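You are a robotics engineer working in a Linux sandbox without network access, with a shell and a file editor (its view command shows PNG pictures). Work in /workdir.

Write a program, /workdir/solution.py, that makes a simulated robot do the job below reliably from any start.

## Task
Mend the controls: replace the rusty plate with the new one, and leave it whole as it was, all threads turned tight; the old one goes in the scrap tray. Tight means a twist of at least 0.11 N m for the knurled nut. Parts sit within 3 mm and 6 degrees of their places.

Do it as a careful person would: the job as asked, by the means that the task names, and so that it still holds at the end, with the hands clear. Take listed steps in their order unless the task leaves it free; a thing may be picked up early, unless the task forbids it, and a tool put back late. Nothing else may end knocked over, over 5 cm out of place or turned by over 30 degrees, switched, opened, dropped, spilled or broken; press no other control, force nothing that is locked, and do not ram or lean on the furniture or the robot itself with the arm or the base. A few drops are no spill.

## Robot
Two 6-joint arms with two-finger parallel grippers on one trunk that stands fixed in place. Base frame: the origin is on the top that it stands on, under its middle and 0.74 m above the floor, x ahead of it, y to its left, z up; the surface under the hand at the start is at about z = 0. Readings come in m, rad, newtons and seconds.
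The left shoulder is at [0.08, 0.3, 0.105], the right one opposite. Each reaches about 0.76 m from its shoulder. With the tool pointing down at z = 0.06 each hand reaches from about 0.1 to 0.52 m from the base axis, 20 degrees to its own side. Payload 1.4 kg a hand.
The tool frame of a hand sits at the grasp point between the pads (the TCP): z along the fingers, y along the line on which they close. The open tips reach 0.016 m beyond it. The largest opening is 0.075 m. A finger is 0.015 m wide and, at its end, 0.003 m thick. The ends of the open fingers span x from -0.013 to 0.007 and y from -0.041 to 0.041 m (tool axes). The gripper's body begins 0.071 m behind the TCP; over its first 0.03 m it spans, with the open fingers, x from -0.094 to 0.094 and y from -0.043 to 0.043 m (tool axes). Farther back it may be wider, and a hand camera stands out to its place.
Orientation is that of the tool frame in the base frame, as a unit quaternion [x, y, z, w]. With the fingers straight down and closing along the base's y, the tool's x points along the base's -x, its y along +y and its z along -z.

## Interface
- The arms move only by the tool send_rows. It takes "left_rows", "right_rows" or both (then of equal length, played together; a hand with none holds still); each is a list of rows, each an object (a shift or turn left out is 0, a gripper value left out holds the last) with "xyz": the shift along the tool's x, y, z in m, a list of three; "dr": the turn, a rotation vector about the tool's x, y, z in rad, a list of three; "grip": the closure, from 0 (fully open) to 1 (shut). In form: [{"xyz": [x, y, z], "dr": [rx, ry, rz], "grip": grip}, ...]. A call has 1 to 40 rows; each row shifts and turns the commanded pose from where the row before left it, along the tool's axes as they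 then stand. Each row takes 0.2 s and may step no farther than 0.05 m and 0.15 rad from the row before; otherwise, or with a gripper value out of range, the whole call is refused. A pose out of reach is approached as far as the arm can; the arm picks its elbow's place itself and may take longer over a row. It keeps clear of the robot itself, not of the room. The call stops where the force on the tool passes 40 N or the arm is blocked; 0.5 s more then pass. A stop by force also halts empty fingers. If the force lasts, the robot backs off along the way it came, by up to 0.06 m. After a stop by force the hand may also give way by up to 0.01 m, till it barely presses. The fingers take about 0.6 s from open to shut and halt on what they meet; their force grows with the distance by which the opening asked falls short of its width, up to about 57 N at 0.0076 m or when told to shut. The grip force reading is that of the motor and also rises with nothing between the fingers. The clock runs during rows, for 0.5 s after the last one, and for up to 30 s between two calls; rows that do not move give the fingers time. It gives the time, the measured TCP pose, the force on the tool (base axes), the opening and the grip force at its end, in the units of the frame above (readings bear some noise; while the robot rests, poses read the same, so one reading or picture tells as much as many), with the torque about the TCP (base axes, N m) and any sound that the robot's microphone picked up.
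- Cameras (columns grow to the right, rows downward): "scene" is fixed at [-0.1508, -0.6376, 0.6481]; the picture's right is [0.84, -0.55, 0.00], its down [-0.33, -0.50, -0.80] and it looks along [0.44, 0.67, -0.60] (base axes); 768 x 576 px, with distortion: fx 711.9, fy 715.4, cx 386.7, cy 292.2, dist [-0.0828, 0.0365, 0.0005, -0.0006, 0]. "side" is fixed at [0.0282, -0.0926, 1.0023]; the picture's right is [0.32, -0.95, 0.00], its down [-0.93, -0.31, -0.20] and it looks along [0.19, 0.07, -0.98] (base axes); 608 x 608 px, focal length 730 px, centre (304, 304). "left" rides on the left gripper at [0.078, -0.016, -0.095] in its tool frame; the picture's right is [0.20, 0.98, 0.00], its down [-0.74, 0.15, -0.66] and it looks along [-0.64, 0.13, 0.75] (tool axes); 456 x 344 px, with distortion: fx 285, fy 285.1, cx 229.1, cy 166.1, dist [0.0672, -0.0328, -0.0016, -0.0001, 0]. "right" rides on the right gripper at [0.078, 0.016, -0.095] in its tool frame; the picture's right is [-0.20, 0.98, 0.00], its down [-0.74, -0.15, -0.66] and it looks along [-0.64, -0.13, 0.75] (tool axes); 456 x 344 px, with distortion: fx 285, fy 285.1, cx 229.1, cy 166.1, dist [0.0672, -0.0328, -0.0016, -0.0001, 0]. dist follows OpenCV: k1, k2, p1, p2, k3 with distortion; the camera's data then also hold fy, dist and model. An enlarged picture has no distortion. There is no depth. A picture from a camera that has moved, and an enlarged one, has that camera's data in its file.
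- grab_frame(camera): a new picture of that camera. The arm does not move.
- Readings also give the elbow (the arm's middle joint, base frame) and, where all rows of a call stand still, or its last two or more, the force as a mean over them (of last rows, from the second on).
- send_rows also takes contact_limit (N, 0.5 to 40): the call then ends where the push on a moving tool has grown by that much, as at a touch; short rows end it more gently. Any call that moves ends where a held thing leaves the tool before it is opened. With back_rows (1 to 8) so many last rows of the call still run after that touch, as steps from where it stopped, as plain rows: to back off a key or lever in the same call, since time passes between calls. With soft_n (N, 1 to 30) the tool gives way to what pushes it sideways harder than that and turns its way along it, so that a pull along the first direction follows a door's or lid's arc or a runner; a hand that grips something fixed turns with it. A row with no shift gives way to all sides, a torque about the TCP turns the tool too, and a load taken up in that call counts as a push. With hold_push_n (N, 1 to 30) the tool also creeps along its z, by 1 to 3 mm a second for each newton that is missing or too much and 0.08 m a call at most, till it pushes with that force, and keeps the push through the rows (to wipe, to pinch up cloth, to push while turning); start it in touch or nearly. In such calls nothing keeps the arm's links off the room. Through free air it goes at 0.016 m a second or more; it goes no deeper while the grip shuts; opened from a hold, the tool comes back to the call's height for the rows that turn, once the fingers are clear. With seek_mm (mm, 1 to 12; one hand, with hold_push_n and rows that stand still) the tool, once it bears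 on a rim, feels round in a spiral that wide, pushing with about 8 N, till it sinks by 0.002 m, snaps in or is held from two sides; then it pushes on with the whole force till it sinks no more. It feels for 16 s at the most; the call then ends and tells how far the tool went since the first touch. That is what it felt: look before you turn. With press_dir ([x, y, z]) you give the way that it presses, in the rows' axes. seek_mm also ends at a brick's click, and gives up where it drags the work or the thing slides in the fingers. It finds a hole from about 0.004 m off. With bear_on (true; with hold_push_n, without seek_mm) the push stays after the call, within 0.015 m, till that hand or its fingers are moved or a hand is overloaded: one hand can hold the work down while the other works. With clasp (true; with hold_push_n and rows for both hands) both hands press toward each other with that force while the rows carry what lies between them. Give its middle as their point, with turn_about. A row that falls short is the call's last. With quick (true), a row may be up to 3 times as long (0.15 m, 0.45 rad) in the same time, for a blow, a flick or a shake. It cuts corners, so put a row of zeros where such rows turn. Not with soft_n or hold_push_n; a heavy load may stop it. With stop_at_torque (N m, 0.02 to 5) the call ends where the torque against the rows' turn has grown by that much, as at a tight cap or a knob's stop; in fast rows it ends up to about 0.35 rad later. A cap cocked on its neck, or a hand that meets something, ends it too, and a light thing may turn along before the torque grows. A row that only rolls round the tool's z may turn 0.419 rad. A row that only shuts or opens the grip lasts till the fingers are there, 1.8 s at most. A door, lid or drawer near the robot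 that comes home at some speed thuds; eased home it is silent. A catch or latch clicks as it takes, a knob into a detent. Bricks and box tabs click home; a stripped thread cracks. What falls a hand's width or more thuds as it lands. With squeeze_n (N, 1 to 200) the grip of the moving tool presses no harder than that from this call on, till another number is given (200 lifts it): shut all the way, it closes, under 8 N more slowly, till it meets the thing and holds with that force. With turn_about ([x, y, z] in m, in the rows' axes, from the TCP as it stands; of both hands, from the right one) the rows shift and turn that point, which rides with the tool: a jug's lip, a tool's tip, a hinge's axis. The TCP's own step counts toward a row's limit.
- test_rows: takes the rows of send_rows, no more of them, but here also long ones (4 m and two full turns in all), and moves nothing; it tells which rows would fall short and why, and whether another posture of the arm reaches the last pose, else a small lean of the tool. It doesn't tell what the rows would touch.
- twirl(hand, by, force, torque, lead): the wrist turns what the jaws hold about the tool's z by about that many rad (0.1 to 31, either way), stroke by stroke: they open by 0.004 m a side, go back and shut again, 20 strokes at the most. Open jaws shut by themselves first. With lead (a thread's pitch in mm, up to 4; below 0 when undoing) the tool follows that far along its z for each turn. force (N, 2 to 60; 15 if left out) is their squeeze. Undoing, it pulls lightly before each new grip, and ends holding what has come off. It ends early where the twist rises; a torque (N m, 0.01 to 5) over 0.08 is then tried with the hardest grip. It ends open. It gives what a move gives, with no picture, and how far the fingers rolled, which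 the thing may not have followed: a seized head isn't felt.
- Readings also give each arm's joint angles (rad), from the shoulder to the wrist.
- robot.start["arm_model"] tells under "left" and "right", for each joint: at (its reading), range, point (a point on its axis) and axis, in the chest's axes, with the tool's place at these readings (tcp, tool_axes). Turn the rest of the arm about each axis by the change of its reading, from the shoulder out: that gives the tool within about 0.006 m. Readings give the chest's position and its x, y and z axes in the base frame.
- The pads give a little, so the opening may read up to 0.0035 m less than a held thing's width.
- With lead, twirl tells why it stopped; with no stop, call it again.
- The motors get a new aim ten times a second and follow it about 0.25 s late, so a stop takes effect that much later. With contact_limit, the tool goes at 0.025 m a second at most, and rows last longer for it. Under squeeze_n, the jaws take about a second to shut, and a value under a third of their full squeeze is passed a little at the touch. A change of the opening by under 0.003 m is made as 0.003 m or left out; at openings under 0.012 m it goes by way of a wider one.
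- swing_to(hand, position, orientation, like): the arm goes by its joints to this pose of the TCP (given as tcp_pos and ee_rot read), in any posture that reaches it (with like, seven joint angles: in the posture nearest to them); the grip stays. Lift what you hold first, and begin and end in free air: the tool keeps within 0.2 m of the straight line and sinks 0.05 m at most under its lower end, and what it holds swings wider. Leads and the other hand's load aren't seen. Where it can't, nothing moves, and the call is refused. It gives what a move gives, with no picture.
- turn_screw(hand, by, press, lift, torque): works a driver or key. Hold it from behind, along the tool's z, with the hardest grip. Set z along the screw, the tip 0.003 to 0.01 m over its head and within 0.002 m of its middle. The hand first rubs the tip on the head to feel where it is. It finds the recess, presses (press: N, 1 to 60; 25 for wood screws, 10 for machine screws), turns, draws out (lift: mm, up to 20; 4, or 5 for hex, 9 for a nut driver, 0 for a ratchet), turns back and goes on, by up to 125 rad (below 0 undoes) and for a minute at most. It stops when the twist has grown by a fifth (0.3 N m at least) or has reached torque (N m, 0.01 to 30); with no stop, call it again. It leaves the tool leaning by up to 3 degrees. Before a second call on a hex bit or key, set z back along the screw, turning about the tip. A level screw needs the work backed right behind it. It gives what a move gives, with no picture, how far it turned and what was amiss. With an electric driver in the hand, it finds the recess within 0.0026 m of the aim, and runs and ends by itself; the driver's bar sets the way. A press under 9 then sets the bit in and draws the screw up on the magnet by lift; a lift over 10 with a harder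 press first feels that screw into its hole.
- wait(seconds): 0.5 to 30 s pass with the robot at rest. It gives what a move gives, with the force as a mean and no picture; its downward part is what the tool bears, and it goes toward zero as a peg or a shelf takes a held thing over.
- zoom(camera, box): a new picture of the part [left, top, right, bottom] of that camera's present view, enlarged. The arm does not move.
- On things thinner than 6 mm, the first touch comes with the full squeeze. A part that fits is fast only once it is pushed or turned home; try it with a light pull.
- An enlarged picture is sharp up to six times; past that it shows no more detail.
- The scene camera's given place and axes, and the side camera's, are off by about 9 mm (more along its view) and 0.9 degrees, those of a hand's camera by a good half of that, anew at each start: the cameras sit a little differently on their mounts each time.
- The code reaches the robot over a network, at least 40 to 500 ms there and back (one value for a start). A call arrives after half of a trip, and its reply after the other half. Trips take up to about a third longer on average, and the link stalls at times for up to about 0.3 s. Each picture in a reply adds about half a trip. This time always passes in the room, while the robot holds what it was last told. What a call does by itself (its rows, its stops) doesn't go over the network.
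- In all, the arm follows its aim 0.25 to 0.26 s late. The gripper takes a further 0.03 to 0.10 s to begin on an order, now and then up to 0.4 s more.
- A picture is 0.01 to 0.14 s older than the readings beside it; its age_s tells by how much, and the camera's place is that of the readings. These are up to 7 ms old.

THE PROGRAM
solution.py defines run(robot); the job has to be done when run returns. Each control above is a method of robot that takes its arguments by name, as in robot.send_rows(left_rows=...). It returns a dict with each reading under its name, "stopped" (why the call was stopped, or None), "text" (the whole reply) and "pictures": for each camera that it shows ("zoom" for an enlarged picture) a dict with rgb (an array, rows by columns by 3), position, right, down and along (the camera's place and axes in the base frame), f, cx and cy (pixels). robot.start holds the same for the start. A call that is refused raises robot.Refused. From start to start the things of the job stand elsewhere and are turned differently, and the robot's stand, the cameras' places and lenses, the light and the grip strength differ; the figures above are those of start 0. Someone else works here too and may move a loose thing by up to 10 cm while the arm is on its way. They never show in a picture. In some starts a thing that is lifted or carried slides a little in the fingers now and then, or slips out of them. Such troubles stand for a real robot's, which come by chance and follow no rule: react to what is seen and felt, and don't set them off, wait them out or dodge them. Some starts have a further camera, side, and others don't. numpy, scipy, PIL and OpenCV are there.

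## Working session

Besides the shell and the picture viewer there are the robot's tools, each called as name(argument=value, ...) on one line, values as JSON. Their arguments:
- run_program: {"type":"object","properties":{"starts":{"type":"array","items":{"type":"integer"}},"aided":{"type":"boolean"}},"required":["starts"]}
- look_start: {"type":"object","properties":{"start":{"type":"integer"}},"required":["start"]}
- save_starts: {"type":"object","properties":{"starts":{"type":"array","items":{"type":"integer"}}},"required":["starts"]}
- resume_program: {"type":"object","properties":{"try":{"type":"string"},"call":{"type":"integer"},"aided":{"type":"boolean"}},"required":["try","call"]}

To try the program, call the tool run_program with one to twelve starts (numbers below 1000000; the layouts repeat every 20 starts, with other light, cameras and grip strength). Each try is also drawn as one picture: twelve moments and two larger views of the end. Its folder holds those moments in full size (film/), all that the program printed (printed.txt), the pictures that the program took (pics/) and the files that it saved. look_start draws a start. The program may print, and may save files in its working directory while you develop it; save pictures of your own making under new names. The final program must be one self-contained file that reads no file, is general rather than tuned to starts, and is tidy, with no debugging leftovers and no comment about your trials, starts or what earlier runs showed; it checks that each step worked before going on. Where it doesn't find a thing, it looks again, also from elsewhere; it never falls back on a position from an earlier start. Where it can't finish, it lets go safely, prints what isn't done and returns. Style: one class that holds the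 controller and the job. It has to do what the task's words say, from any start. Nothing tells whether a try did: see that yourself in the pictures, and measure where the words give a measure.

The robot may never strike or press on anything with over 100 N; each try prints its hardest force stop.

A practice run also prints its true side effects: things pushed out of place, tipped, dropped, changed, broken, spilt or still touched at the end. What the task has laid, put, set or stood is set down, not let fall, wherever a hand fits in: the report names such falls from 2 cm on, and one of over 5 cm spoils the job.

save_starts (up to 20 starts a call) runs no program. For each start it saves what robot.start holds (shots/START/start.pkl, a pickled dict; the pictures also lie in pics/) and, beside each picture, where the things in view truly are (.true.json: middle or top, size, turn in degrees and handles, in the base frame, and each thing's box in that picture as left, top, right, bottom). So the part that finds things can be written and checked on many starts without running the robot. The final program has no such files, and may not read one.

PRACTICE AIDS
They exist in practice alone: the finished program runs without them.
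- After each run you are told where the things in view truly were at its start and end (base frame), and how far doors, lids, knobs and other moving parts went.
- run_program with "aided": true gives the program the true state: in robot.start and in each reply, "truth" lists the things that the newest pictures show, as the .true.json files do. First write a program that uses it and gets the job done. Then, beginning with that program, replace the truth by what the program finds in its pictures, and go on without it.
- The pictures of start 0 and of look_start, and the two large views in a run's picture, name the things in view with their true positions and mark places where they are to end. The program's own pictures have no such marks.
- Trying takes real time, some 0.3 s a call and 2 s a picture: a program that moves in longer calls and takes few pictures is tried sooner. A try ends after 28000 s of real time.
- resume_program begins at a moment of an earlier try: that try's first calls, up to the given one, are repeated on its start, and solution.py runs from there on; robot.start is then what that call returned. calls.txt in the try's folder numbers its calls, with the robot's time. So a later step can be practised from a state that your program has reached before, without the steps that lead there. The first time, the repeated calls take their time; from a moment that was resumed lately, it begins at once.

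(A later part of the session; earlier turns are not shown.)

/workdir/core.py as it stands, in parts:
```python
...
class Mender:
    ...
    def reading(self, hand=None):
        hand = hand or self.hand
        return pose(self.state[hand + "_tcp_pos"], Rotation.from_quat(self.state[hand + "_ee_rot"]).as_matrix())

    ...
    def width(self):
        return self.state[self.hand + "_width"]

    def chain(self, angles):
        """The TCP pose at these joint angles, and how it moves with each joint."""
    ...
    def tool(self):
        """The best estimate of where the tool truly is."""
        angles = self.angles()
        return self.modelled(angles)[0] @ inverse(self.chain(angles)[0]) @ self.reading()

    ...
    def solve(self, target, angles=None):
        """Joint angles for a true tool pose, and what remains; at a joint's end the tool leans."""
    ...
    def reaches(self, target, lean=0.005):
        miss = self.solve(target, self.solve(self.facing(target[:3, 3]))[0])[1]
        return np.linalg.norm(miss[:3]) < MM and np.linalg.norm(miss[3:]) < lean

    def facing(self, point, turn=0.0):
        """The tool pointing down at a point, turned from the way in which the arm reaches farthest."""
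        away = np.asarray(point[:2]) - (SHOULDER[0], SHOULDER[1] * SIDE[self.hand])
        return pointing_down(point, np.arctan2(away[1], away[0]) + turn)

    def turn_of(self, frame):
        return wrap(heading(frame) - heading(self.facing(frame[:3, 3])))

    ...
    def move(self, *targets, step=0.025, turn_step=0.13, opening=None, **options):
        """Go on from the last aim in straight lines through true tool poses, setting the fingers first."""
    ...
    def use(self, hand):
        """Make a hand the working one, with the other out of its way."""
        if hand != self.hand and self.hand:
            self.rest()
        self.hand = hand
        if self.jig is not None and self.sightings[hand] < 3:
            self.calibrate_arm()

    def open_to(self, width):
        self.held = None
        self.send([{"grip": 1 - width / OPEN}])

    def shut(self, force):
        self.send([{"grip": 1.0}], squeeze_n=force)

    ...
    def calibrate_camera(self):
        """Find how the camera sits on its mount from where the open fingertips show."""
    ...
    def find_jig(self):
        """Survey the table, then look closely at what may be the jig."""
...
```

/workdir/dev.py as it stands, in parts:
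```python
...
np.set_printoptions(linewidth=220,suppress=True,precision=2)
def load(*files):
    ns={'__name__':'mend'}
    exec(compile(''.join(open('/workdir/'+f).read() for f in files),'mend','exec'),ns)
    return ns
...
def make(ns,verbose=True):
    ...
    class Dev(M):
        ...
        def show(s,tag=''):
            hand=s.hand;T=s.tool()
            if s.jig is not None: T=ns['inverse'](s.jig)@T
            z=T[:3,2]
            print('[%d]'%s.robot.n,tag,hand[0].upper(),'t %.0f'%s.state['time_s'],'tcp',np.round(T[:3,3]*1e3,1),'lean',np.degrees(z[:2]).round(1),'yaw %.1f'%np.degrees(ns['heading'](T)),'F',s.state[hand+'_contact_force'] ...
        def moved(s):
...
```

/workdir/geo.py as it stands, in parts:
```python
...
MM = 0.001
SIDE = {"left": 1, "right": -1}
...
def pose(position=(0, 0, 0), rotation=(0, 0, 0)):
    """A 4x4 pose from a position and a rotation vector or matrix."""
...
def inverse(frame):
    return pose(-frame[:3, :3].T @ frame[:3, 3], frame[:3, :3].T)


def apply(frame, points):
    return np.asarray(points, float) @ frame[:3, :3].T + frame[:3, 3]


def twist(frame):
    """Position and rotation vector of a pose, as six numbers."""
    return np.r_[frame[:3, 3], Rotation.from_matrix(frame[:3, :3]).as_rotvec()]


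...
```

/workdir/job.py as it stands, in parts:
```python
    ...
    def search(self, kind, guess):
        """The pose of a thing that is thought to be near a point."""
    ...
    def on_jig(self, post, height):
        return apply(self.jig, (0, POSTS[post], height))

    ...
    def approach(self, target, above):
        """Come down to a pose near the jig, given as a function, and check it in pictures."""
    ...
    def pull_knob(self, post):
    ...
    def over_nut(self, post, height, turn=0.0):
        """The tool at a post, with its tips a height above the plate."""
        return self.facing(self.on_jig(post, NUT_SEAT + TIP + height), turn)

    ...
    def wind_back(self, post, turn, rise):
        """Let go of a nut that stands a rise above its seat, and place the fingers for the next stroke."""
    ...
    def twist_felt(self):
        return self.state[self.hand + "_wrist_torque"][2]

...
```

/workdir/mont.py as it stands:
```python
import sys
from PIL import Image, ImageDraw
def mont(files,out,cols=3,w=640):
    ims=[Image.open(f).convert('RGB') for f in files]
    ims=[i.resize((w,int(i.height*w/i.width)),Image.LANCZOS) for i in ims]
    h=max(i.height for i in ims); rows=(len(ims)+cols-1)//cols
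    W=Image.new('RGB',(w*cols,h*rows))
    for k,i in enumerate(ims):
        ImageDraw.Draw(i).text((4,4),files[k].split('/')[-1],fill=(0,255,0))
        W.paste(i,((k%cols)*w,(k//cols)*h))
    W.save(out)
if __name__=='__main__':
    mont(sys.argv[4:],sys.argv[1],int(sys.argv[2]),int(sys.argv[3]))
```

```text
   [297] send_rows says: left hand out of reach, approached as far as the arm can: row 1 (row 1: the arm would meet the robot's body; short by 0.02 m and 0.0 rad)
   [298] send_rows says: left hand out of reach, approached as far as the arm can: row 1 (row 1: the arm would meet the robot's body; short by 0.021 m and 0.0 rad)
   [299] send_rows says: left hand out of reach, approached as far as the arm can: row 1 (row 1: the arm would meet the robot's body; short by 0.02 m and 0.0 rad)
   [300] send_rows says: left hand out of reach, approached as far as the arm can: row 1 (row 1: the arm would meet the robot's body; short by 0.02 m and 0.0 rad)
   [301] send_rows says: left hand out of reach, approached as far as the arm can: row 1 (row 1: the arm would meet the robot's body; short by 0.021 m and 0.0 rad)
   [302] send_rows says: left hand out of reach, approached as far as the arm can: row 1 (row 1: the arm would meet the robot's body; short by 0.021 m and 0.0 rad)
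[302] taking L t 499 tcp [-74.7  50.   57.5] lean [ 0.9 -0. ] yaw -49.5 F [0.7, 0.7, 0.7] Tz -0.04 w 30.2 0.1
[303] took L t 501 tcp [-75.4  50.8  56. ] lean [0.5 0. ] yaw -49.4 F [0.6, -0.6, 0.0] Tz -0.01 w 0.0 3.5
[304] TROUBLE fetch L t 502 tcp [-75.5  50.6  56.1] lean [0.5 0. ] yaw -49.4 F [0.3, -1.2, -0.8] Tz 0.02 w 30.0 0.1
   [305] send_rows says: left hand out of reach, approached as far as the arm can: row 7 (row 7: joint 4 at its end (1 is at the shoulder); short by 0.01 m and 0.035 rad)
   [307] send_rows says: left hand out of reach, approached as far as the arm can: row 1 (row 1: joint 4 at its end (1 is at the shoulder); short by 0.009 m and 0.052 rad)
   [319] send_rows says: left hand out of reach, approached as far as the arm can: row 6 (row 6: joint 4 at its end (1 is at the shoulder); short by 0.012 m and 0.052 rad)
Traceback (most recent call last):
  File "/workdir/dev.py", line 72, in full
    try: m.mend();print('DONE t',m.state['time_s'],'real %.0f'%(time.time()-T0),'cpu %.0f'%time.process_time())
         ~~~~~~^^
  File "mend", line 1185, in mend
  File "mend", line 1109, in fit_nut
  File "mend", line 888, in fetch
  File "mend", line 799, in search
mend.Unfinished: the nut was not found
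CHECKPOINT failed call 326 t 521.7 real 422
[326] FAILED L t 522 tcp [-52.2  84.1 161.8] lean [ 0.9 -0.3] yaw -33.2 F [1.1, -1.4, 1.7] Tz 0.02 w 30.0 0.1
   NEWLY [('yellow plug', [0.333, -0.5, 0.006], 96.0, 90)]

start 11: the program ran to its end; ended at 1068 s after 568 calls; force stops 0; side effects: none; picture: runs/023_start11/film.png
truly, at the start (base frame, m): new plate middle [0.297, 0.24, 0.02], turned -91.0 degrees; knurled nut middle [0.282, 0.078, 0.047], turned -90.0 degrees; dome knob middle [0.282, 0.078, 0.062], turned -90.0 degrees; knurled nut middle [0.282, 0.03, 0.047], turned -90.0 degrees; dome knob middle [0.282, 0.03, 0.062], turned -90.0 degrees; knurled nut middle [0.282, -0.018, 0.047], turned -90.0 degrees; dome knob middle [0.282, -0.018, 0.062], turned -90.0 degrees; rusty plate middle [0.282, 0.03, 0.043], turned -90.0 degrees; scrap tray middle [0.325, -0.196, 0.014], turned -87.0 degrees; control parts board middle [0.249, 0.241, 0.01], turned -91.0 degrees; yellow patch lead middle [0.403, -0.516, 0.003]; control leaflet middle [0.532, 0.083, 0.133], turned -101.0 degrees; control jig middle [0.282, 0.03, 0.032], turned -90.0 degrees; carton middle [0.247, 0.66, 0.009], turned 0.0 degrees
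truly, at the end (base frame, m): new plate middle [0.281, 0.03, 0.043], turned -90.0 degrees; knurled nut middle [0.282, 0.078, 0.047], turned -44.0 degrees; dome knob middle [0.282, 0.078, 0.062], turned -90.0 degrees; knurled nut middle [0.282, 0.03, 0.047], turned -16.0 degrees; dome knob middle [0.282, 0.03, 0.062], turned -90.0 degrees; knurled nut middle [0.282, -0.018, 0.047], turned -29.0 degrees; dome knob middle [0.282, -0.018, 0.062], turned -88.0 degrees; rusty plate middle [0.323, -0.198, 0.005], turned -88.0 degrees; scrap tray top [0.324, -0.196, 0.004], turned -87.0 degrees; control parts board middle [0.249, 0.241, 0.01], turned -91.0 degrees; red patch lead middle [0.239, -0.517, 0.003]; blue patch lead middle [0.321, -0.516, 0.003]; scrap tray middle [0.324, -0.196, 0.014], turned -87.0 degrees; yellow patch lead middle [0.403, -0.516, 0.003]; blue plug middle [0.301, -0.6, 0.006], turned 125.0 degrees; blue plug middle [0.341, -0.6, 0.006], turned 87.0 degrees
truly, parts that move: shipping box right back ear turns from 90 (shut) to 0 (open) degrees: 0 at the start, 0 to 0 on the way, 0 at the end; shipping box right side turns from 90 (shut) to 0 (open) degrees: 0 at the start, 0 to 0 on the way, 0 at the end
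4, 5.4, 1.5] Tz -0.03 w 37.7 0.0
   [517] fit knob black share 0.91 n 96 sigma [0.28 0.2  0.79] at [76.72 -3.49  0.55]
   [521] fit knob black share 0.70 n 97 sigma [0.24 0.18 0.58] at [76.18 -3.52  0.2 ]
[522] taking L t 1016 tcp [76.4 -3.3 17.5] lean [ 0.2 -0.2] yaw -41.8 F [0.7, 0.2, 0.6] Tz 0.0 w 37.5 0.0
[523] took L t 1018 tcp [77.  -2.  16.6] lean [0.1 0. ] yaw -41.6 F [5.1, -4.8, 1.2] Tz -0.03 w 17.7 42.4
   [525] fit held share 0.94 n 83 sigma [0.34 0.16 0.78] at [76.23 -2.24 16.33]
   grip [ 0.68  0.05 -0.67  0.   -1.34  0.  ] [-1.05  0.05 17.09]
   [528] fit held share 0.94 n 84 sigma [0.31 0.17 0.67] at [ 1.85  1.37 69.27]
   grip [-0.47 -0.05  0.56  0.01  1.24  0.  ] [-0.56 -0.   16.54]
   down 0.063 [0. 0.] [-0.5   0.1  61.19]
   [537] send_rows says: heard: snap
[537] pushed [-0.85 -0.07 51.06] L t 1033 tcp [-1.4  0.5 67.6] lean [ 0.5 -0.7] yaw -49.5 F [4.1, -3.6, 10.0] Tz -0.06 w 17.7 42.7
[538] eased [-1.42  0.41 51.73] L t 1034 tcp [-1.9  1.  68.3] lean [ 0.3 -0.4] yaw -49.5 F [-2.7, 5.6, -3.5] Tz 0.0 w 17.7 42.6
   [542] fit knob black share 0.85 n 131 sigma [0.22 0.18 0.67] at [-0.41  0.25 52.75]
CHECKPOINT fit_knob_0 call 542 t 1036.7 real 807
[542] STEP fit_knob 0 L t 1037 tcp [ 0.  -1.2 94.8] lean [ 0.  -0.3] yaw -49.4 F [-0.8, 0.3, -1.3] Tz -0.03 w 37.7 0.1
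   NEWLY [('yellow plug', [0.423, -0.6, 0.006], 65.0, 90)]
   [545] fit knob black share 0.74 n 78 sigma [0.32 0.17 0.84] at [78.48 47.04  0.74]
   [548] fit knob black share 0.53 n 74 sigma [0.28 0.17 0.58] at [77.76 47.87  0.37]
[548] taking L t 1044 tcp [78.1 48.  18.2] lean [-0.2  0.1] yaw -35.5 F [-0.3, -0.2, 1.5] Tz 0.02 w 37.7 0.1
[549] took L t 1046 tcp [76.9 48.7 15.7] lean [-0.3  0.1] yaw -35.6 F [-0.1, -0.6, -0.6] Tz -0.02 w 17.7 42.6
   [551] fit held share 0.91 n 79 sigma [0.33 0.16 0.73] at [76.57 48.78 17.9 ]
   grip [ 0.21 -0.06 -0.55  0.01 -0.89  0.  ] [-1.46 -0.06 15.85]
   [554] fit held share 0.81 n 70 sigma [0.29 0.16 0.64] at [ 1.71 49.95 68.63]
   grip [-0.26 -0.02  0.45 -0.    0.85 -0.  ] [-1.19 -0.08 15.41]
   down 0.063 [0. 0.] [-0.46 -0.02 61.01]
   [562] send_rows says: heard: snap
[562] pushed [-0.43 47.73 52.02] L t 1059 tcp [-1.4 48.8 67.4] lean [ 0.5 -0.7] yaw -43.9 F [2.6, -2.0, 12.1] Tz -0.03 w 17.7 43.1
[563] eased [-1.16 48.14 52.93] L t 1061 tcp [-2.  49.1 68.3] lean [ 0.1 -0.2] yaw -44.0 F [-4.5, 5.6, -3.3] Tz -0.01 w 17.7 42.3
   [567] fit knob black share 0.63 n 98 sigma [0.26 0.19 0.71] at [-0.51 48.08 52.79]
DONE t 1067.6 real 837 cpu 12

start 12: the program ran to its end; ended at 1122 s after 567 calls; force stops 0; side effects: none; picture: runs/023_start12/film.png
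truly, at the start (base frame, m): new plate middle [0.284, 0.22, 0.02], turned -102.0 degrees; knurled nut middle [0.232, 0.028, 0.047], turned -90.0 degrees; dome knob middle [0.232, 0.028, 0.062], turned -90.0 degrees; knurled nut middle [0.232, -0.02, 0.047], turned -90.0 degrees; dome knob middle [0.232, -0.02, 0.062], turned -90.0 degrees; dome knob middle [0.232, -0.068, 0.062], turned -90.0 degrees; rusty plate middle [0.232, -0.02, 0.043], turned -90.0 degrees; scrap tray top [0.276, -0.256, 0.004], turned -110.0 degrees; scrap tray middle [0.276, -0.256, 0.014], turned -110.0 degrees; control parts board middle [0.237, 0.23, 0.01], turned -102.0 degrees; control leaflet middle [0.523, -0.028, 0.133], turned -88.0 degrees; yellow patch lead middle [0.353, -0.566, 0.003]; blue patch lead middle [0.271, -0.566, 0.003]; control jig middle [0.232, -0.02, 0.032], turned -90.0 degrees; red patch lead middle [0.189, -0.567, 0.003]; carton middle [0.197, 0.61, 0.009], turned 0.0 degrees
truly, at the end (base frame, m): new plate middle [0.232, -0.02, 0.043], turned -91.0 degrees; knurled nut middle [0.232, 0.028, 0.047], turned -13.0 degrees; dome knob middle [0.232, 0.028, 0.062], turned -90.0 degrees; knurled nut middle [0.232, -0.02, 0.047], turned -14.0 degrees; dome knob middle [0.232, -0.02, 0.062], turned -87.0 degrees; knurled nut middle [0.232, -0.068, 0.047], turned -29.0 degrees; dome knob middle [0.232, -0.068, 0.062], turned -90.0 degrees; rusty plate middle [0.278, -0.256, 0.005], turned -111.0 degrees; scrap tray top [0.283, -0.26, 0.004], turned -110.0 degrees; scrap tray middle [0.283, -0.26, 0.014], turned -110.0 degrees; control parts board middle [0.237, 0.23, 0.01], turned -102.0 degrees; blue patch lead middle [0.271, -0.566, 0.003]; red patch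 lead middle [0.189, -0.567, 0.003]; yellow patch lead middle [0.353, -0.566, 0.003]; carton middle [0.197, 0.61, 0.009], turned 0.0 degrees; blue plug middle [0.251, -0.65, 0.006], turned 125.0 degrees
truly, parts that move: shipping box right back ear turns from 90 (shut) to 0 (open) degrees: 0 at the start, 0 to 0 on the way, 0 at the end
0.07 -0.44 -0.   -0.51  0.  ] [-0.19  0.07 16.18]
   [512] fit jig share 0.79 n 172 sigma [0.09 0.11 0.19] at [-0.26  0.61  0.14]
   [513] fit held share 0.89 n 75 sigma [0.27 0.17 0.51] at [ 0.92 -3.17 67.04]
   grip [ 0.15 -0.04 -0.24 -0.01 -0.12  0.  ] [-0.35  0.04 16.42]
   [515] fit jig share 0.76 n 166 sigma [0.09 0.11 0.19] at [0.09 0.3  0.14]
   down 0.063 [0. 0.] [-0.93 -0.58 59.45]
   [522] send_rows says: heard: snap
[522] pushed [-0.69  0.09 51.22] R t 1043 tcp [-0.8  0.  67.6] lean [ 0.  -0.8] yaw 59.3 F [2.8, 4.5, 12.6] Tz -0.04 w 17.9 44.6
[523] eased [-0.43 -0.51 52.17] R t 1044 tcp [-0.5 -0.6 68.6] lean [-0.2 -0.9] yaw 59.3 F [-1.3, -4.7, -1.8] Tz -0.03 w 17.9 44.5
   [526] fit jig share 0.77 n 171 sigma [0.1  0.13 0.22] at [-0.3  -0.69  0.33]
   [527] fit knob black share 0.78 n 122 sigma [0.23 0.22 0.7 ] at [-0.47 -0.39 52.88]
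CHECKPOINT fit_knob_0 call 527 t 1047.1 real 842
[527] STEP fit_knob 0 R t 1047 tcp [-0.9 -1.  93.3] lean [-0.6 -1.6] yaw 59.3 F [-0.1, -0.6, -1.4] Tz 0.03 w 37.9 0.1
   [531] fit knob black share 0.89 n 93 sigma [0.25 0.21 0.73] at [77.91 45.78  0.16]
   [534] fit knob black share 0.73 n 102 sigma [0.23 0.21 0.52] at [77.51 45.88 -0.13]
[536] taking L t 1063 tcp [77.5 46.4 16.7] lean [-0.   0.1] yaw -49.1 F [1.3, -0.9, -0.3] Tz 0.0 w 37.8 0.0
[537] took L t 1065 tcp [77.7 46.5 16.6] lean [-0.   0.1] yaw -48.9 F [0.5, -0.2, 0.8] Tz 0.01 w 17.9 42.3
   [539] fit held share 0.86 n 81 sigma [0.32 0.16 0.57] at [76.75 47.4  18.95]
   grip [ 0.07 -0.12 -0.03  0.03  0.51  0.  ] [-0.42 -0.12 16.75]
   [542] fit held share 0.76 n 72 sigma [0.29 0.16 0.53] at [ 0.3  49.51 70.43]
   grip [-0.17  0.01  0.27 -0.01  0.23  0.  ] [-0.25 -0.11 16.48]
   [544] fit jig share 0.86 n 212 sigma [0.08 0.1  0.2 ] at [-0.19 -0.18 -0.1 ]
   down 0.063 [0. 0.] [-0.22 -1.36 63.07]
   circled [-0.66 -0.5  63.17]
   down 0.063 [0. 0.] [ 0.64 -1.01 63.28]
   circled [ 0.06 -1.5  63.54]
   down 0.063 [1.5 0. ] [ 2.36 -1.78 63.22]
   circled [ 0.92  1.39 59.98]
   [561] send_rows says: heard: snap
[561] pushed [-0.64 48.8  51.97] L t 1112 tcp [-0.8 49.4 68.4] lean [ 0.3 -1.1] yaw -58.7 F [3.5, -3.8, 11.7] Tz -0.01 w 17.9 42.0
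[562] eased [-0.36 49.8  52.89] L t 1114 tcp [-0.5 50.3 69.4] lean [ 0.2 -0.8] yaw -58.7 F [-1.8, 4.6, -3.1] Tz 0.06 w 17.9 42.3
   [565] fit jig share 0.84 n 201 sigma [0.08 0.11 0.22] at [ 1.04  1.46 -0.3 ]
   [566] fit knob black share 0.78 n 123 sigma [0.19 0.21 0.62] at [-0.35 48.5  52.86]
DONE t 1121.9 real 912 cpu 13

start 13: the program ran to its end; ended at 925 s after 535 calls; force stops 0; side effects: none; picture: runs/023_start13/film.png
truly, at the start (base frame, m): new plate middle [0.306, 0.331, 0.02], turned -82.0 degrees; knurled nut middle [0.282, 0.128, 0.047], turned -90.0 degrees; dome knob middle [0.282, 0.128, 0.062], turned -90.0 degrees; knurled nut middle [0.282, 0.08, 0.047], turned -90.0 degrees; dome knob middle [0.282, 0.08, 0.062], turned -90.0 degrees; knurled nut middle [0.282, 0.032, 0.047], turned -90.0 degrees; dome knob middle [0.282, 0.032, 0.062], turned -90.0 degrees; rusty plate middle [0.282, 0.08, 0.043], turned -90.0 degrees; scrap tray top [0.267, -0.17, 0.004], turned -115.0 degrees; control parts board middle [0.259, 0.325, 0.01], turned -82.0 degrees; yellow patch lead middle [0.403, -0.466, 0.003]; scrap tray middle [0.267, -0.17, 0.014], turned -115.0 degrees; blue patch lead middle [0.321, -0.466, 0.003]; red patch lead middle [0.239, -0.467, 0.003]; control jig middle [0.282, 0.08, 0.032], turned -90.0 degrees; yellow plug middle [0.383, -0.55, 0.006], turned 96.0 degrees
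truly, at the end (base frame, m): new plate middle [0.281, 0.081, 0.043], turned -90.0 degrees; dome knob middle [0.282, 0.129, 0.062], turned -90.0 degrees; knurled nut middle [0.282, 0.081, 0.047], turned -13.0 degrees; dome knob middle [0.282, 0.081, 0.062], turned -93.0 degrees; knurled nut middle [0.281, 0.033, 0.047], turned -15.0 degrees; dome knob middle [0.281, 0.033, 0.062], turned -90.0 degrees; rusty plate middle [0.267, -0.172, 0.005], turned -115.0 degrees; scrap tray top [0.266, -0.17, 0.004], turned -115.0 degrees; control parts board middle [0.259, 0.325, 0.01], turned -82.0 degrees; red patch lead middle [0.239, -0.467, 0.003]; blue patch lead middle [0.321, -0.466, 0.003]; scrap tray middle [0.266, -0.17, 0.014], turned -115.0 degrees; red plug middle [0.259, -0.55, 0.006], turned 86.0 degrees; red plug middle [0.219, -0.55, 0.006], turned 90.0 degrees; yellow patch lead middle [0.403, -0.466, 0.003]; blue plug middle [0.301, -0.55, 0.006], turned 125.0 degrees
n 103 sigma [0.25 0.18 0.67] at [77.92 -2.96  0.72]
   [473] fit knob black share 0.81 n 114 sigma [0.2  0.14 0.4 ] at [77.13 -4.73  0.56]
[476] taking L t 855 tcp [77.1 -4.1 17.3] lean [-0.2  0. ] yaw -38.6 F [-0.1, 1.0, -0.8] Tz -0.02 w 37.8 0.1
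[477] took L t 856 tcp [78.  -4.  17.9] lean [0.1 0.2] yaw -38.5 F [-1.1, 0.0, 0.0] Tz 0.01 w 17.8 41.3
   [479] fit held share 0.97 n 99 sigma [0.25 0.14 0.48] at [76.79 -2.7  21.25]
   grip [-0.38 -0.15  0.    0.05  0.59 -0.  ] [ 0.66 -0.15 17.31]
   [482] fit held share 0.98 n 99 sigma [0.23 0.15 0.42] at [ 1.27  1.47 71.21]
   grip [-0.04 -0.03 -0.01  0.04  0.38  0.  ] [ 0.7  -0.18 17.31]
   down 0.063 [0. 0.] [-0.43  0.44 58.92]
   [490] send_rows says: heard: snap
[490] pushed [-0.16  0.28 51.09] L t 868 tcp [ 0.   0.2 68.4] lean [ 1.4 -1. ] yaw -46.8 F [2.8, -2.6, 13.0] Tz -0.01 w 17.8 41.3
[491] eased [-0.27  0.74 52.01] L t 869 tcp [-0.1  0.7 69.3] lean [ 1.4 -1. ] yaw -46.8 F [-1.6, 2.8, -1.7] Tz -0.04 w 17.8 41.6
   [495] fit knob black share 0.82 n 127 sigma [0.2  0.16 0.55] at [-0.36  0.26 52.63]
CHECKPOINT fit_knob_2 call 495 t 871.5 real 716
[495] STEP fit_knob 2 L t 872 tcp [-0.5  0.2 93.1] lean [0.3 0.1] yaw -46.7 F [0.4, 0.4, -1.5] Tz -0.05 w 37.8 0.1
   [498] fit knob black share 0.76 n 80 sigma [0.27 0.21 0.74] at [ 77.46 -50.31   1.  ]
   [501] fit knob black share 0.62 n 87 sigma [0.21 0.19 0.45] at [ 76.77 -50.14   0.37]
[507] taking L t 882 tcp [ 77.3 -50.9  19.4] lean [-0.3 -0. ] yaw -43.8 F [-6.7, 5.8, -1.1] Tz -0.02 w 37.8 0.1
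[508] took L t 884 tcp [ 78.1 -50.5  19.1] lean [-0.3 -0.1] yaw -43.8 F [0.1, -0.9, 1.2] Tz 0.0 w 17.8 41.3
   [510] fit held share 0.86 n 89 sigma [0.26 0.13 0.53] at [ 78.15 -49.3   22.34]
   grip [ 0.95 -0.07  0.07 -0.01  0.1   0.  ] [ 0.24 -0.07 18.67]
   [513] fit held share 0.93 n 96 sigma [0.22 0.13 0.46] at [  2.94 -47.11  72.77]
   grip [-0.18 -0.01  0.28 -0.03 -0.13 -0.  ] [ 0.42 -0.08 18.38]
   down 0.063 [0. 0.] [ 0.21 -0.8  63.47]
   circled [ 1.51 -2.65 63.53]
   down 0.063 [0. 0.] [ 0.86 -0.02 63.  ]
   circled [-1.06  1.55 55.65]
   [529] send_rows says: heard: snap
[529] pushed [ -0.04 -47.27  51.63] L t 916 tcp [  0.3 -47.4  70. ] lean [-0.2 -0.6] yaw -51.5 F [3.1, -3.7, 10.7] Tz 0.03 w 17.8 40.9
[530] eased [ -1.26 -46.1   52.6 ] L t 917 tcp [ -0.8 -46.3  71. ] lean [-0.3 -0.4] yaw -51.6 F [-5.0, 4.5, -3.2] Tz -0.03 w 17.8 40.8
   [534] fit knob black share 0.75 n 117 sigma [0.2  0.2  0.61] at [ -0.4  -47.41  53.12]
DONE t 924.7 real 769 cpu 12

start 14: the program ran to its end; ended at 1048 s after 581 calls; force stops 0; side effects: none; picture: runs/023_start14/film.png
truly, at the start (base frame, m): new plate middle [0.309, 0.278, 0.02], turned -93.0 degrees; knurled nut middle [0.282, 0.078, 0.047], turned -90.0 degrees; dome knob middle [0.282, 0.078, 0.062], turned -90.0 degrees; knurled nut middle [0.282, 0.03, 0.047], turned -90.0 degrees; dome knob middle [0.282, 0.03, 0.062], turned -90.0 degrees; knurled nut middle [0.282, -0.018, 0.047], turned -90.0 degrees; dome knob middle [0.282, -0.018, 0.062], turned -90.0 degrees; rusty plate middle [0.282, 0.03, 0.043], turned -90.0 degrees; scrap tray top [0.251, -0.226, 0.004], turned -86.0 degrees; control parts board middle [0.261, 0.28, 0.01], turned -93.0 degrees; scrap tray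 middle [0.251, -0.226, 0.014], turned -86.0 degrees; yellow patch lead middle [0.403, -0.516, 0.003]; blue patch lead middle [0.321, -0.516, 0.003]; red patch lead middle [0.239, -0.517, 0.003]; control leaflet middle [0.55, 0.034, 0.133], turned -77.0 degrees; control jig middle [0.282, 0.03, 0.032], turned -90.0 degrees
truly, at the end (base frame, m): new plate middle [0.282, 0.031, 0.043], turned -90.0 degrees; knurled nut middle [0.282, 0.078, 0.047], turned -67.0 degrees; dome knob middle [0.282, 0.078, 0.062], turned -91.0 degrees; knurled nut middle [0.282, 0.03, 0.047], turned -43.0 degrees; dome knob middle [0.282, 0.03, 0.062], turned -90.0 degrees; knurled nut middle [0.282, -0.018, 0.047], turned -66.0 degrees; dome knob middle [0.282, -0.018, 0.062], turned -90.0 degrees; rusty plate middle [0.257, -0.223, 0.005], turned -86.0 degrees; scrap tray top [0.259, -0.226, 0.004], turned -86.0 degrees; control parts board middle [0.261, 0.28, 0.01], turned -93.0 degrees; red patch lead middle [0.239, -0.517, 0.003]; scrap tray middle [0.259, -0.226, 0.014], turned -86.0 degrees; blue patch lead middle [0.321, -0.516, 0.003]; yellow patch lead middle [0.403, -0.516, 0.003]; red plug middle [0.259, -0.6, 0.006], turned 86.0 degrees; blue plug middle [0.301, -0.6, 0.006], turned 125.0 degrees
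 52.9 F [0.4, 1.1, -2.7] Tz -0.05 w 38.0 0.0
   [517] fit knob black share 0.82 n 86 sigma [0.33 0.2  0.78] at [75.97 -1.97  0.94]
   [520] fit knob black share 0.55 n 78 sigma [0.3  0.17 0.58] at [74.77 -1.62  0.79]
[525] taking L t 979 tcp [74.9 -1.1 17.5] lean [0. 0.] yaw -42.1 F [7.0, -5.7, 1.4] Tz 0.0 w 37.7 0.0
[526] took L t 981 tcp [74.1  0.2 17. ] lean [-0.1 -0. ] yaw -42.1 F [-2.5, 2.8, -0.4] Tz -0.01 w 17.7 40.7
   [528] fit held share 0.89 n 72 sigma [0.31 0.18 0.6 ] at [72.09  2.6  20.06]
   grip [-0.99 -0.01 -0.34  0.01 -0.28  0.  ] [-0.77 -0.01 16.55]
   [531] fit held share 0.96 n 78 sigma [0.31 0.19 0.58] at [ 1.17  3.67 70.48]
   grip [-0.16 -0.09  0.24  0.02  0.69  0.  ] [-0.6 -0.1 16.3]
   down 0.063 [0. 0.] [-0.31 -0.31 62.75]
   circled [-0.22  0.69 55.71]
   [543] send_rows says: heard: snap
[543] pushed [-0.22 -0.22 51.84] L t 1003 tcp [-0.8  0.5 68.1] lean [ 0.8 -0.8] yaw -50.3 F [3.8, -3.6, 10.7] Tz 0.0 w 17.7 40.8
[544] eased [-0.34  0.5  52.35] L t 1004 tcp [-0.8  1.1 68.6] lean [ 0.4 -0.4] yaw -50.3 F [-4.3, 6.4, -2.3] Tz 0.05 w 17.7 41.1
   [548] fit knob black share 0.75 n 117 sigma [0.25 0.17 0.68] at [-0.58  0.31 52.82]
CHECKPOINT fit_knob_0 call 548 t 1006.8 real 859
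[548] STEP fit_knob 0 L t 1007 tcp [ 1.3 -2.1 97.2] lean [ 0.2 -0.2] yaw -50.3 F [-3.5, 3.2, -2.4] Tz -0.03 w 37.7 0.0
   [551] fit knob black share 0.64 n 67 sigma [0.36 0.18 0.83] at [79.47 48.47  0.88]
   [553] fit knob black share 0.51 n 71 sigma [0.3  0.17 0.58] at [79.69 48.66  0.7 ]
[559] taking L t 1017 tcp [80.4 48.3 19.6] lean [ 0.2 -0.1] yaw -35.8 F [-0.5, 1.1, -1.4] Tz 0.03 w 37.7 0.0
[560] took L t 1019 tcp [80.8 48.7 19.6] lean [ 0.2 -0.1] yaw -35.7 F [1.1, -0.9, -0.4] Tz 0.03 w 17.7 41.4
   [562] fit held share 0.84 n 76 sigma [0.4  0.19 0.79] at [80.2  49.51 23.39]
   grip [ 0.11  0.   -0.33  0.01 -0.39  0.  ] [ 0.82  0.   19.27]
   [565] fit held share 0.79 n 72 sigma [0.4  0.19 0.78] at [ 1.89 48.29 72.04]
   grip [-0.01 -0.04  0.    0.01  0.18  0.  ] [ 0.83 -0.04 19.27]
   down 0.063 [0. 0.] [ 1.08 -1.35 62.6 ]
   circled [-1.05  0.57 57.17]
   [575] send_rows says: heard: snap
[575] pushed [-0.34 48.1  51.3 ] L t 1040 tcp [ 0.1 47.5 70.6] lean [0.4 0.1] yaw -44.3 F [3.2, -3.2, 12.9] Tz 0.04 w 17.7 41.7
[576] eased [-0.37 48.71 52.04] L t 1041 tcp [ 0.3 48.  71.3] lean [0.  0.3] yaw -44.3 F [-4.4, 4.2, -2.7] Tz 0.0 w 17.7 41.2
   [580] fit knob black share 0.63 n 98 sigma [0.3  0.18 0.78] at [-0.44 48.13 52.5 ]
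DONE t 1047.5 real 899 cpu 13
```

```bash
cd /workdir && cat > summ.py <<'E'
import sys,glob,re,ast,os
for d in sorted(glob.glob('runs/%s_start*'%sys.argv[1]),key=lambda s:int(s.split('start')[1])):
    f=d+'/log.txt' if os.path.exists(d+'/log.txt') else d+'/printed.txt'
    print('==',d)
    for l in open(f):
        if re.search(sys.argv[2],l): print('  ',l.strip()[:int(sys.argv[3]) if len(sys.argv)>3 else 170])
E
python3 - <<'E'
import glob,ast,re
for d in sorted(glob.glob('/workdir/runs/02[23]_start*')):
    out=[];step=''
    for l in open(d+'/printed.txt'):
        if 'STEP' in l: step=' '.join(l.split()[2:4])
        if 'NEWLY' in l and step:
            for t in ast.literal_eval(l.split('NEWLY')[1]):
                if t[0] in('new plate','scrap tray','control parts board','control jig','control leaflet','rusty plate') or (t[0] in('knurled nut','dome knob') and not step.startswith(('pull','unscr','scrap'))): out.append('%s: %s %s'%(step,t[0],t[1]))
    print(d[-9:],out)
E
python3 summ.py 023 "grip \[" 70 | awk '/==/{print;next}{ if (($3+0)^2>2.2 || ($4+0)^2>2.2|| ($5+0)^2>2.2) print}' | head -70
```

```text
22_start0 ['fit_plate R: rusty plate [0.271, -0.269, 0.005]', 'fit_nut 0: new plate [0.232, -0.02, 0.043]']
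22_start1 []
3_start10 ['fit_plate R: rusty plate [0.193, -0.145, 0.005]', 'fit_plate R: scrap tray [0.191, -0.142, 0.014]', 'fit_nut 0: new plate [0.231, 0.13, 0.043]']
3_start11 ['fit_plate R: rusty plate [0.323, -0.198, 0.005]', 'fit_nut 0: new plate [0.282, 0.03, 0.043]']
3_start12 ['fit_plate R: rusty plate [0.278, -0.256, 0.005]', 'fit_plate R: scrap tray [0.283, -0.26, 0.014]', 'fit_nut 0: new plate [0.232, -0.02, 0.043]']
3_start13 ['pull_knob 1: control leaflet [0.561, 0.048, 0.133]', 'fit_plate R: rusty plate [0.267, -0.172, 0.005]', 'fit_nut 0: new plate [0.281, 0.08, 0.043]']
3_start14 ['fit_plate R: rusty plate [0.257, -0.223, 0.005]', 'fit_plate R: scrap tray [0.259, -0.226, 0.014]', 'fit_nut 0: new plate [0.282, 0.03, 0.043]']
23_start2 ['fit_plate R: rusty plate [0.304, -0.169, 0.005]', 'fit_plate R: scrap tray [0.305, -0.166, 0.014]', 'fit_nut 0: new plate [0.283, 0.08, 0.043]']
23_start3 ['scrap_plate L: rusty plate [0.233, 0.119, 0.011]', 'scrap_plate L: scrap tray [0.235, -0.137, 0.014]']
23_start4 ['fit_plate R: rusty plate [0.236, -0.26, 0.005]', 'fit_plate R: scrap tray [0.236, -0.26, 0.014]', 'fit_nut 0: new plate [0.232, -0.02, 0.043]', 'fit_nut 1: knurled nut [0.234, -0.018, 0.055]']
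23_start6 ['pull_knob 1: control leaflet [0.494, 0.032, 0.133]', 'fit_plate R: rusty plate [0.177, -0.209, 0.005]', 'fit_plate R: scrap tray [0.175, -0.208, 0.014]', 'fit_nut 0: new plate [0.232, 0.081, 0.043]']
23_start7 ['fit_plate R: rusty plate [0.277, -0.308, 0.005]', 'fit_nut 0: new plate [0.282, -0.071, 0.043]']
23_start8 ['fit_plate R: rusty plate [0.271, -0.127, 0.005]', 'fit_plate R: scrap tray [0.272, -0.128, 0.014]', 'fit_nut 0: new plate [0.281, 0.13, 0.043]']
23_start9 ['fit_plate R: rusty plate [0.251, -0.265, 0.005]', 'fit_plate R: scrap tray [0.249, -0.264, 0.014]', 'fit_nut 0: new plate [0.281, 0.03, 0.043]']
== runs/023_start2
== runs/023_start3
== runs/023_start4
== runs/023_start6
== runs/023_start7
== runs/023_start8
== runs/023_start9
== runs/023_start10
== runs/023_start11
== runs/023_start12
== runs/023_start13
   grip [ 1.5   0.01 -0.4  -0.01 -0.43  0.  ] [-0.56  0.01 18.26]
== runs/023_start14
```

```bash
cd /workdir && python3 summ.py 023 "tightened|says" 150 | grep -v "pop\|snap" | awk '/==/{printf "\n%s ",$2;next} /tightened/{printf "[%s %s w%s] ",$4,$(NF-3),$(NF-1);next}{print}' | cut -c1-220; python3 mont.py v/a.png 3 520 runs/023_start4/ov/03{67,70,79,82}*.jpg runs/023_start8/ov/047{5,9}*
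```

```text
runs/023_start2 [0.06 0.32 w14.5] [0.065 0.24 w14.5]    [454] send_rows says: stopped in row 9 (left hand): the held thing left the tool; the commanded pose is now the measured one
[0.06 0.19 w14.5] [0.06 0.18 w14.5]    [467] send_rows says: stopped in row 10 (left hand): the held thing left the tool; the commanded pose is now the measured one
[0.06 0.17 w14.7]    [478] send_rows says: stopped in row 8 (left hand): the held thing left the tool; the commanded pose is now the measured one
[0.06 0.3 w14.5] 
runs/023_start3    [238] send_rows says: stopped in row 5 (right hand): the held thing left the tool; the commanded pose is now the measured one

runs/023_start4 [0.055 0.25 w14.8] 
runs/023_start6 [0.05 0.22 w14.4] [0.08 0.28 w14.8] [0.065 0.32 w14.4] 
runs/023_start7 [0.09 0.31 w14.4] [0.07500000000000001 0.32 w14.8] [0.08 0.34 w14.8] 
runs/023_start8 [0.05 0.38 w14.7] [0.055 0.27 w14.7] [0.065 0.19 w14.7]    [431] send_rows says: stopped in row 11 (left hand): the held thing left the tool; the commanded pose is now the measured one
[0.065 0.19 w14.7] [0.07 0.22 w14.7] 
runs/023_start9 [0.07 0.28 w14.4] [0.07500000000000001 0.25 w14.8] [0.06 0.27 w14.4] 
runs/023_start10    [120] send_rows says: left hand out of reach, approached as far as the arm can: row 4 (row 4: the arm would meet the robot's body; short by 0.015 m an
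   [121] send_rows says: left hand out of reach, approached as far as the arm can: row 1 (row 1: the arm would meet the robot's body; short by 0.003 m an
   [122] send_rows says: left hand out of reach, approached as far as the arm can: row 1 (row 1: the arm would meet the robot's body; short by 0.019 m an
   [123] send_rows says: left hand out of reach, approached as far as the arm can: row 1 (row 1: the arm would meet the robot's body; short by 0.019 m an
   [126] send_rows says: left hand out of reach, approached as far as the arm can: row 1 (row 1: the arm would meet the robot's body; short by 0.007 m an
   [287] send_rows says: left hand out of reach, approached as far as the arm can: row 9 (row 9: the arm would meet the robot's body; short by 0.008 m an
   [289] send_rows says: left hand out of reach, approached as far as the arm can: row 1 (row 1: the arm would meet the robot's body; short by 0.012 m an
   [290] send_rows says: left hand out of reach, approached as far as the arm can: row 1 (row 1: the arm would meet the robot's body; short by 0.012 m an
   [291] send_rows says: left hand out of reach, approached as far as the arm can: row 1 (row 1: the arm would meet the robot's body; short by 0.011 m an
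   [292] send_rows says: left hand out of reach, approached as far as the arm can: row 1 (row 1: the arm would meet the robot's body; short by 0.011 m an
   [293] send_rows says: left hand out of reach, approached as far as the arm can: row 1 (row 1: the arm would meet the robot's body; short by 0.012 m an
   [294] send_rows says: left hand out of reach, approached as far as the arm can: row 1 (row 1: the arm would meet the robot's body; short by 0.011 m an
   [295] send_rows says: left hand out of reach, approached as far as the arm can: row 1 (row 1: the arm would meet the robot's body; short by 0.007 m an
   [297] send_rows says: left hand out of reach, approached as far as the arm can: row 1 (row 1: the arm would meet the robot's body; short by 0.02 m and
   [298] send_rows says: left hand out of reach, approached as far as the arm can: row 1 (row 1: the arm would meet the robot's body; short by 0.021 m an
   [299] send_rows says: left hand out of reach, approached as far as the arm can: row 1 (row 1: the arm would meet the robot's body; short by 0.02 m and
   [300] send_rows says: left hand out of reach, approached as far as the arm can: row 1 (row 1: the arm would meet the robot's body; short by 0.02 m and
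   [301] send_rows says: left hand out of reach, approached as far as the arm can: row 1 (row 1: the arm would meet the robot's body; short by 0.021 m an
   [302] send_rows says: left hand out of reach, approached as far as the arm can: row 1 (row 1: the arm would meet the robot's body; short by 0.021 m an
   [305] send_rows says: left hand out of reach, approached as far as the arm can: row 7 (row 7: joint 4 at its end (1 is at the shoulder); short by 0.01
   [307] send_rows says: left hand out of reach, approached as far as the arm can: row 1 (row 1: joint 4 at its end (1 is at the shoulder); short by 0.00
   [319] send_rows says: left hand out of reach, approached as far as the arm can: row 6 (row 6: joint 4 at its end (1 is at the shoulder); short by 0.01

runs/023_start11 [0.07 0.17 w14.5] [0.07 0.19 w14.5] [0.07 0.23 w14.5] [0.055 0.24 w14.5] [0.07500000000000001 0.33 w14.5] 
runs/023_start12 [0.065 0.24 w14.9] [0.07500000000000001 0.22 w14.9] [0.07 0.3 w14.6] 
runs/023_start13 [0.07 0.25 w14.6] [0.06 0.3 w14.5] [0.055 0.29 w14.6] 
runs/023_start14 [0.09 0.21 w14.5] [0.09 0.25 w14.5] [0.07 0.27 w14.8] [0.08 0.21 w14.5] [0.08 0.26 w14.5] 
```

View /workdir/v/a.png

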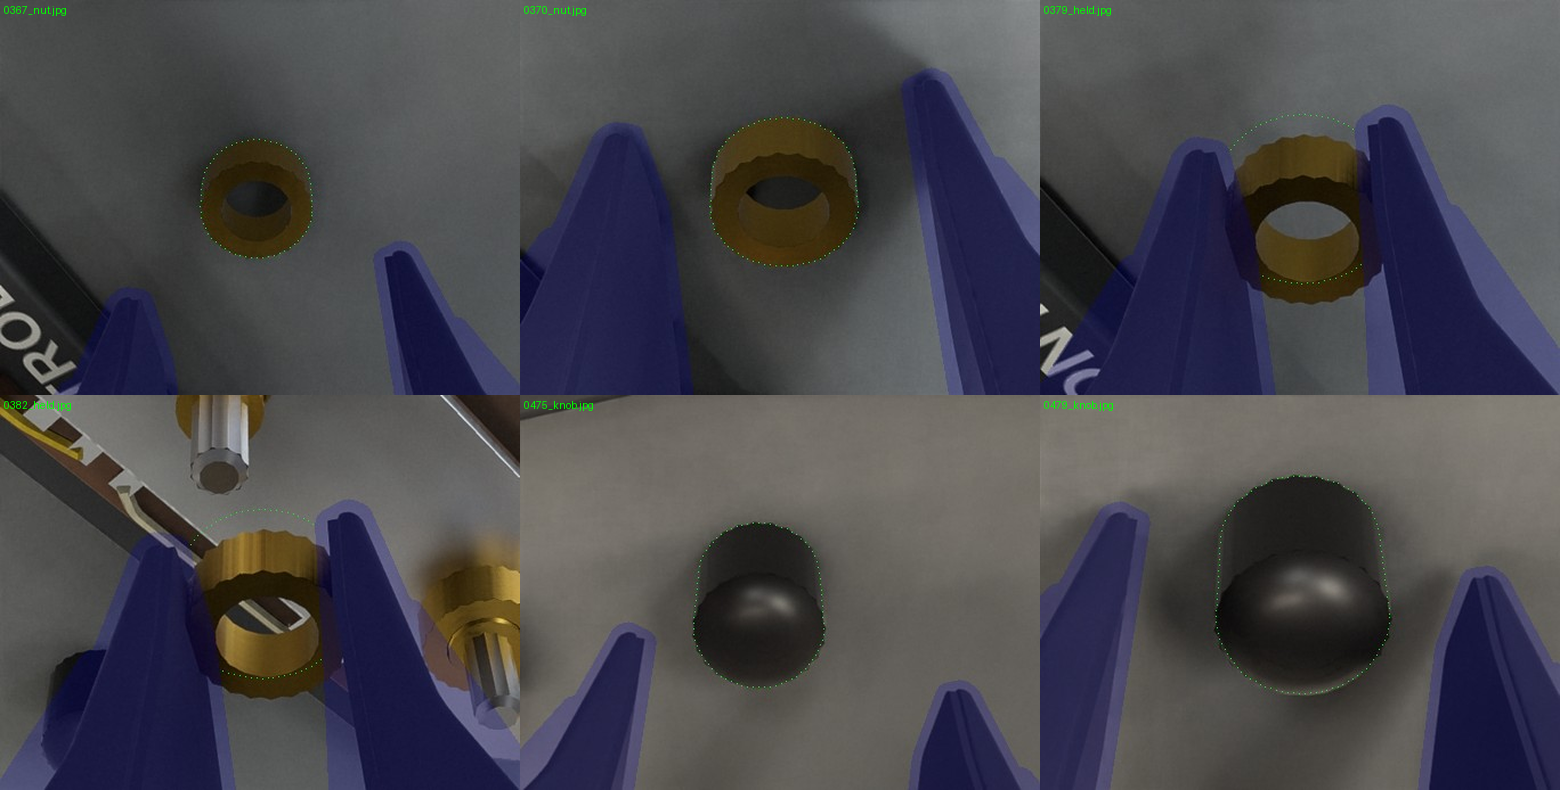

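```bash
cd /workdir && python3 - <<'E'
d=open('/workdir/dev.py').read()
d=d.replace('''def load(*files):''','''OUT=sys.stdout
def logto():
    global OUT
    OUT=sys.stdout;sys.stdout=open('log.txt','w',buffering=1)
def say(*a):
    print(*a);print(*a,file=OUT,flush=True)
def load(*files):''')
open('/workdir/dev.py','w').write(d)
E
cat > solution.py <<'E'
import sys; sys.path.insert(0,'/workdir')
import dev
ns=dev.load('geo.py','core.py','job.py');globals().update({k:v for k,v in ns.items() if not k.startswith('__')})
def run(robot):
    dev.logto()
    m=dev.make(ns)(robot)
    for hand in ("right", "left"):
        m.use(hand);m.calibrate_camera()
    m.find_jig()
    p=1
    m.pull_knob(p)
    # self collision probe
    for z in (0.016,0.05,0.1):
      for turn in (0,0.6,1.2,1.8,-1.2):
        for lean in (0,0.3):
          res=None
          for r in np.arange(0.20,0.07,-0.01):
            P=np.array([0.06+r*np.cos(-0.8*SIDE[m.hand]),0.3*SIDE[m.hand]+r*np.sin(-0.8*SIDE[m.hand]),z])
            T=m.facing(P,turn)@pose(rotation=(0,lean,0))
            ang=m.solve(T,m.solve(m.facing(P))[0])[0];E=m.chain(ang)[0]
            tw=twist(inverse(m.reading())@E)
            t=m.robot._r.test_rows(**{m.hand+'_rows':[{'xyz':tw[:3].tolist(),'dr':tw[3:].tolist()}]})['text']
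            if 'short' in t or not m.reaches(T): res=t;break
          print('PROBE z',z,'turn',turn,'lean',lean,'r %.2f'%r,'reaches',m.reaches(T),'cam r %.3f'%np.linalg.norm(apply(E,(0.094,0,-0.09))[:2]-(0.06,0.3*SIDE[m.hand])),(res or '')[:150].replace('\n',' '))
    m.open_to(0.03)
    m.approach(lambda: m.over_nut(p, 3 * MM), 25 * MM)
    m.on_post['nut'][p]=None
    def nut():
        m.robot.grab_frame(camera=m.hand)
        for t in m.robot.truth:
            if t['name']=='knurled nut' and np.linalg.norm(np.array(t['centre'][:2])-m.on_jig(p,0)[:2])<0.035 : return t['yaw'],t['centre'][2]
    def steps(start,end,d,force):
        h=m.wind_back(p,start,0);m.shut(force);print('SHUT',nut())
        for a in np.arange(start+d,end,d):
            m.move(m.over_nut(p,h,a),turn_step=0.06)
            print('CURVE cmd %.0f tool %.1f Tz %.2f w %.1f grip %.0f'%(np.degrees(a),np.degrees(m.turn_of(m.tool())),m.twist_felt(),m.width()*1e3,m.state[m.hand+'_grip_force']),nut())
    steps(0.3,-0.5,-0.1,200)
    steps(-1.5,1.7,0.15,200)
    steps(1.7,-1.8,-0.15,200)
    steps(0.3,-0.5,-0.1,200)
    m.open_to(0.03)
E
```

```text
(no output)
```

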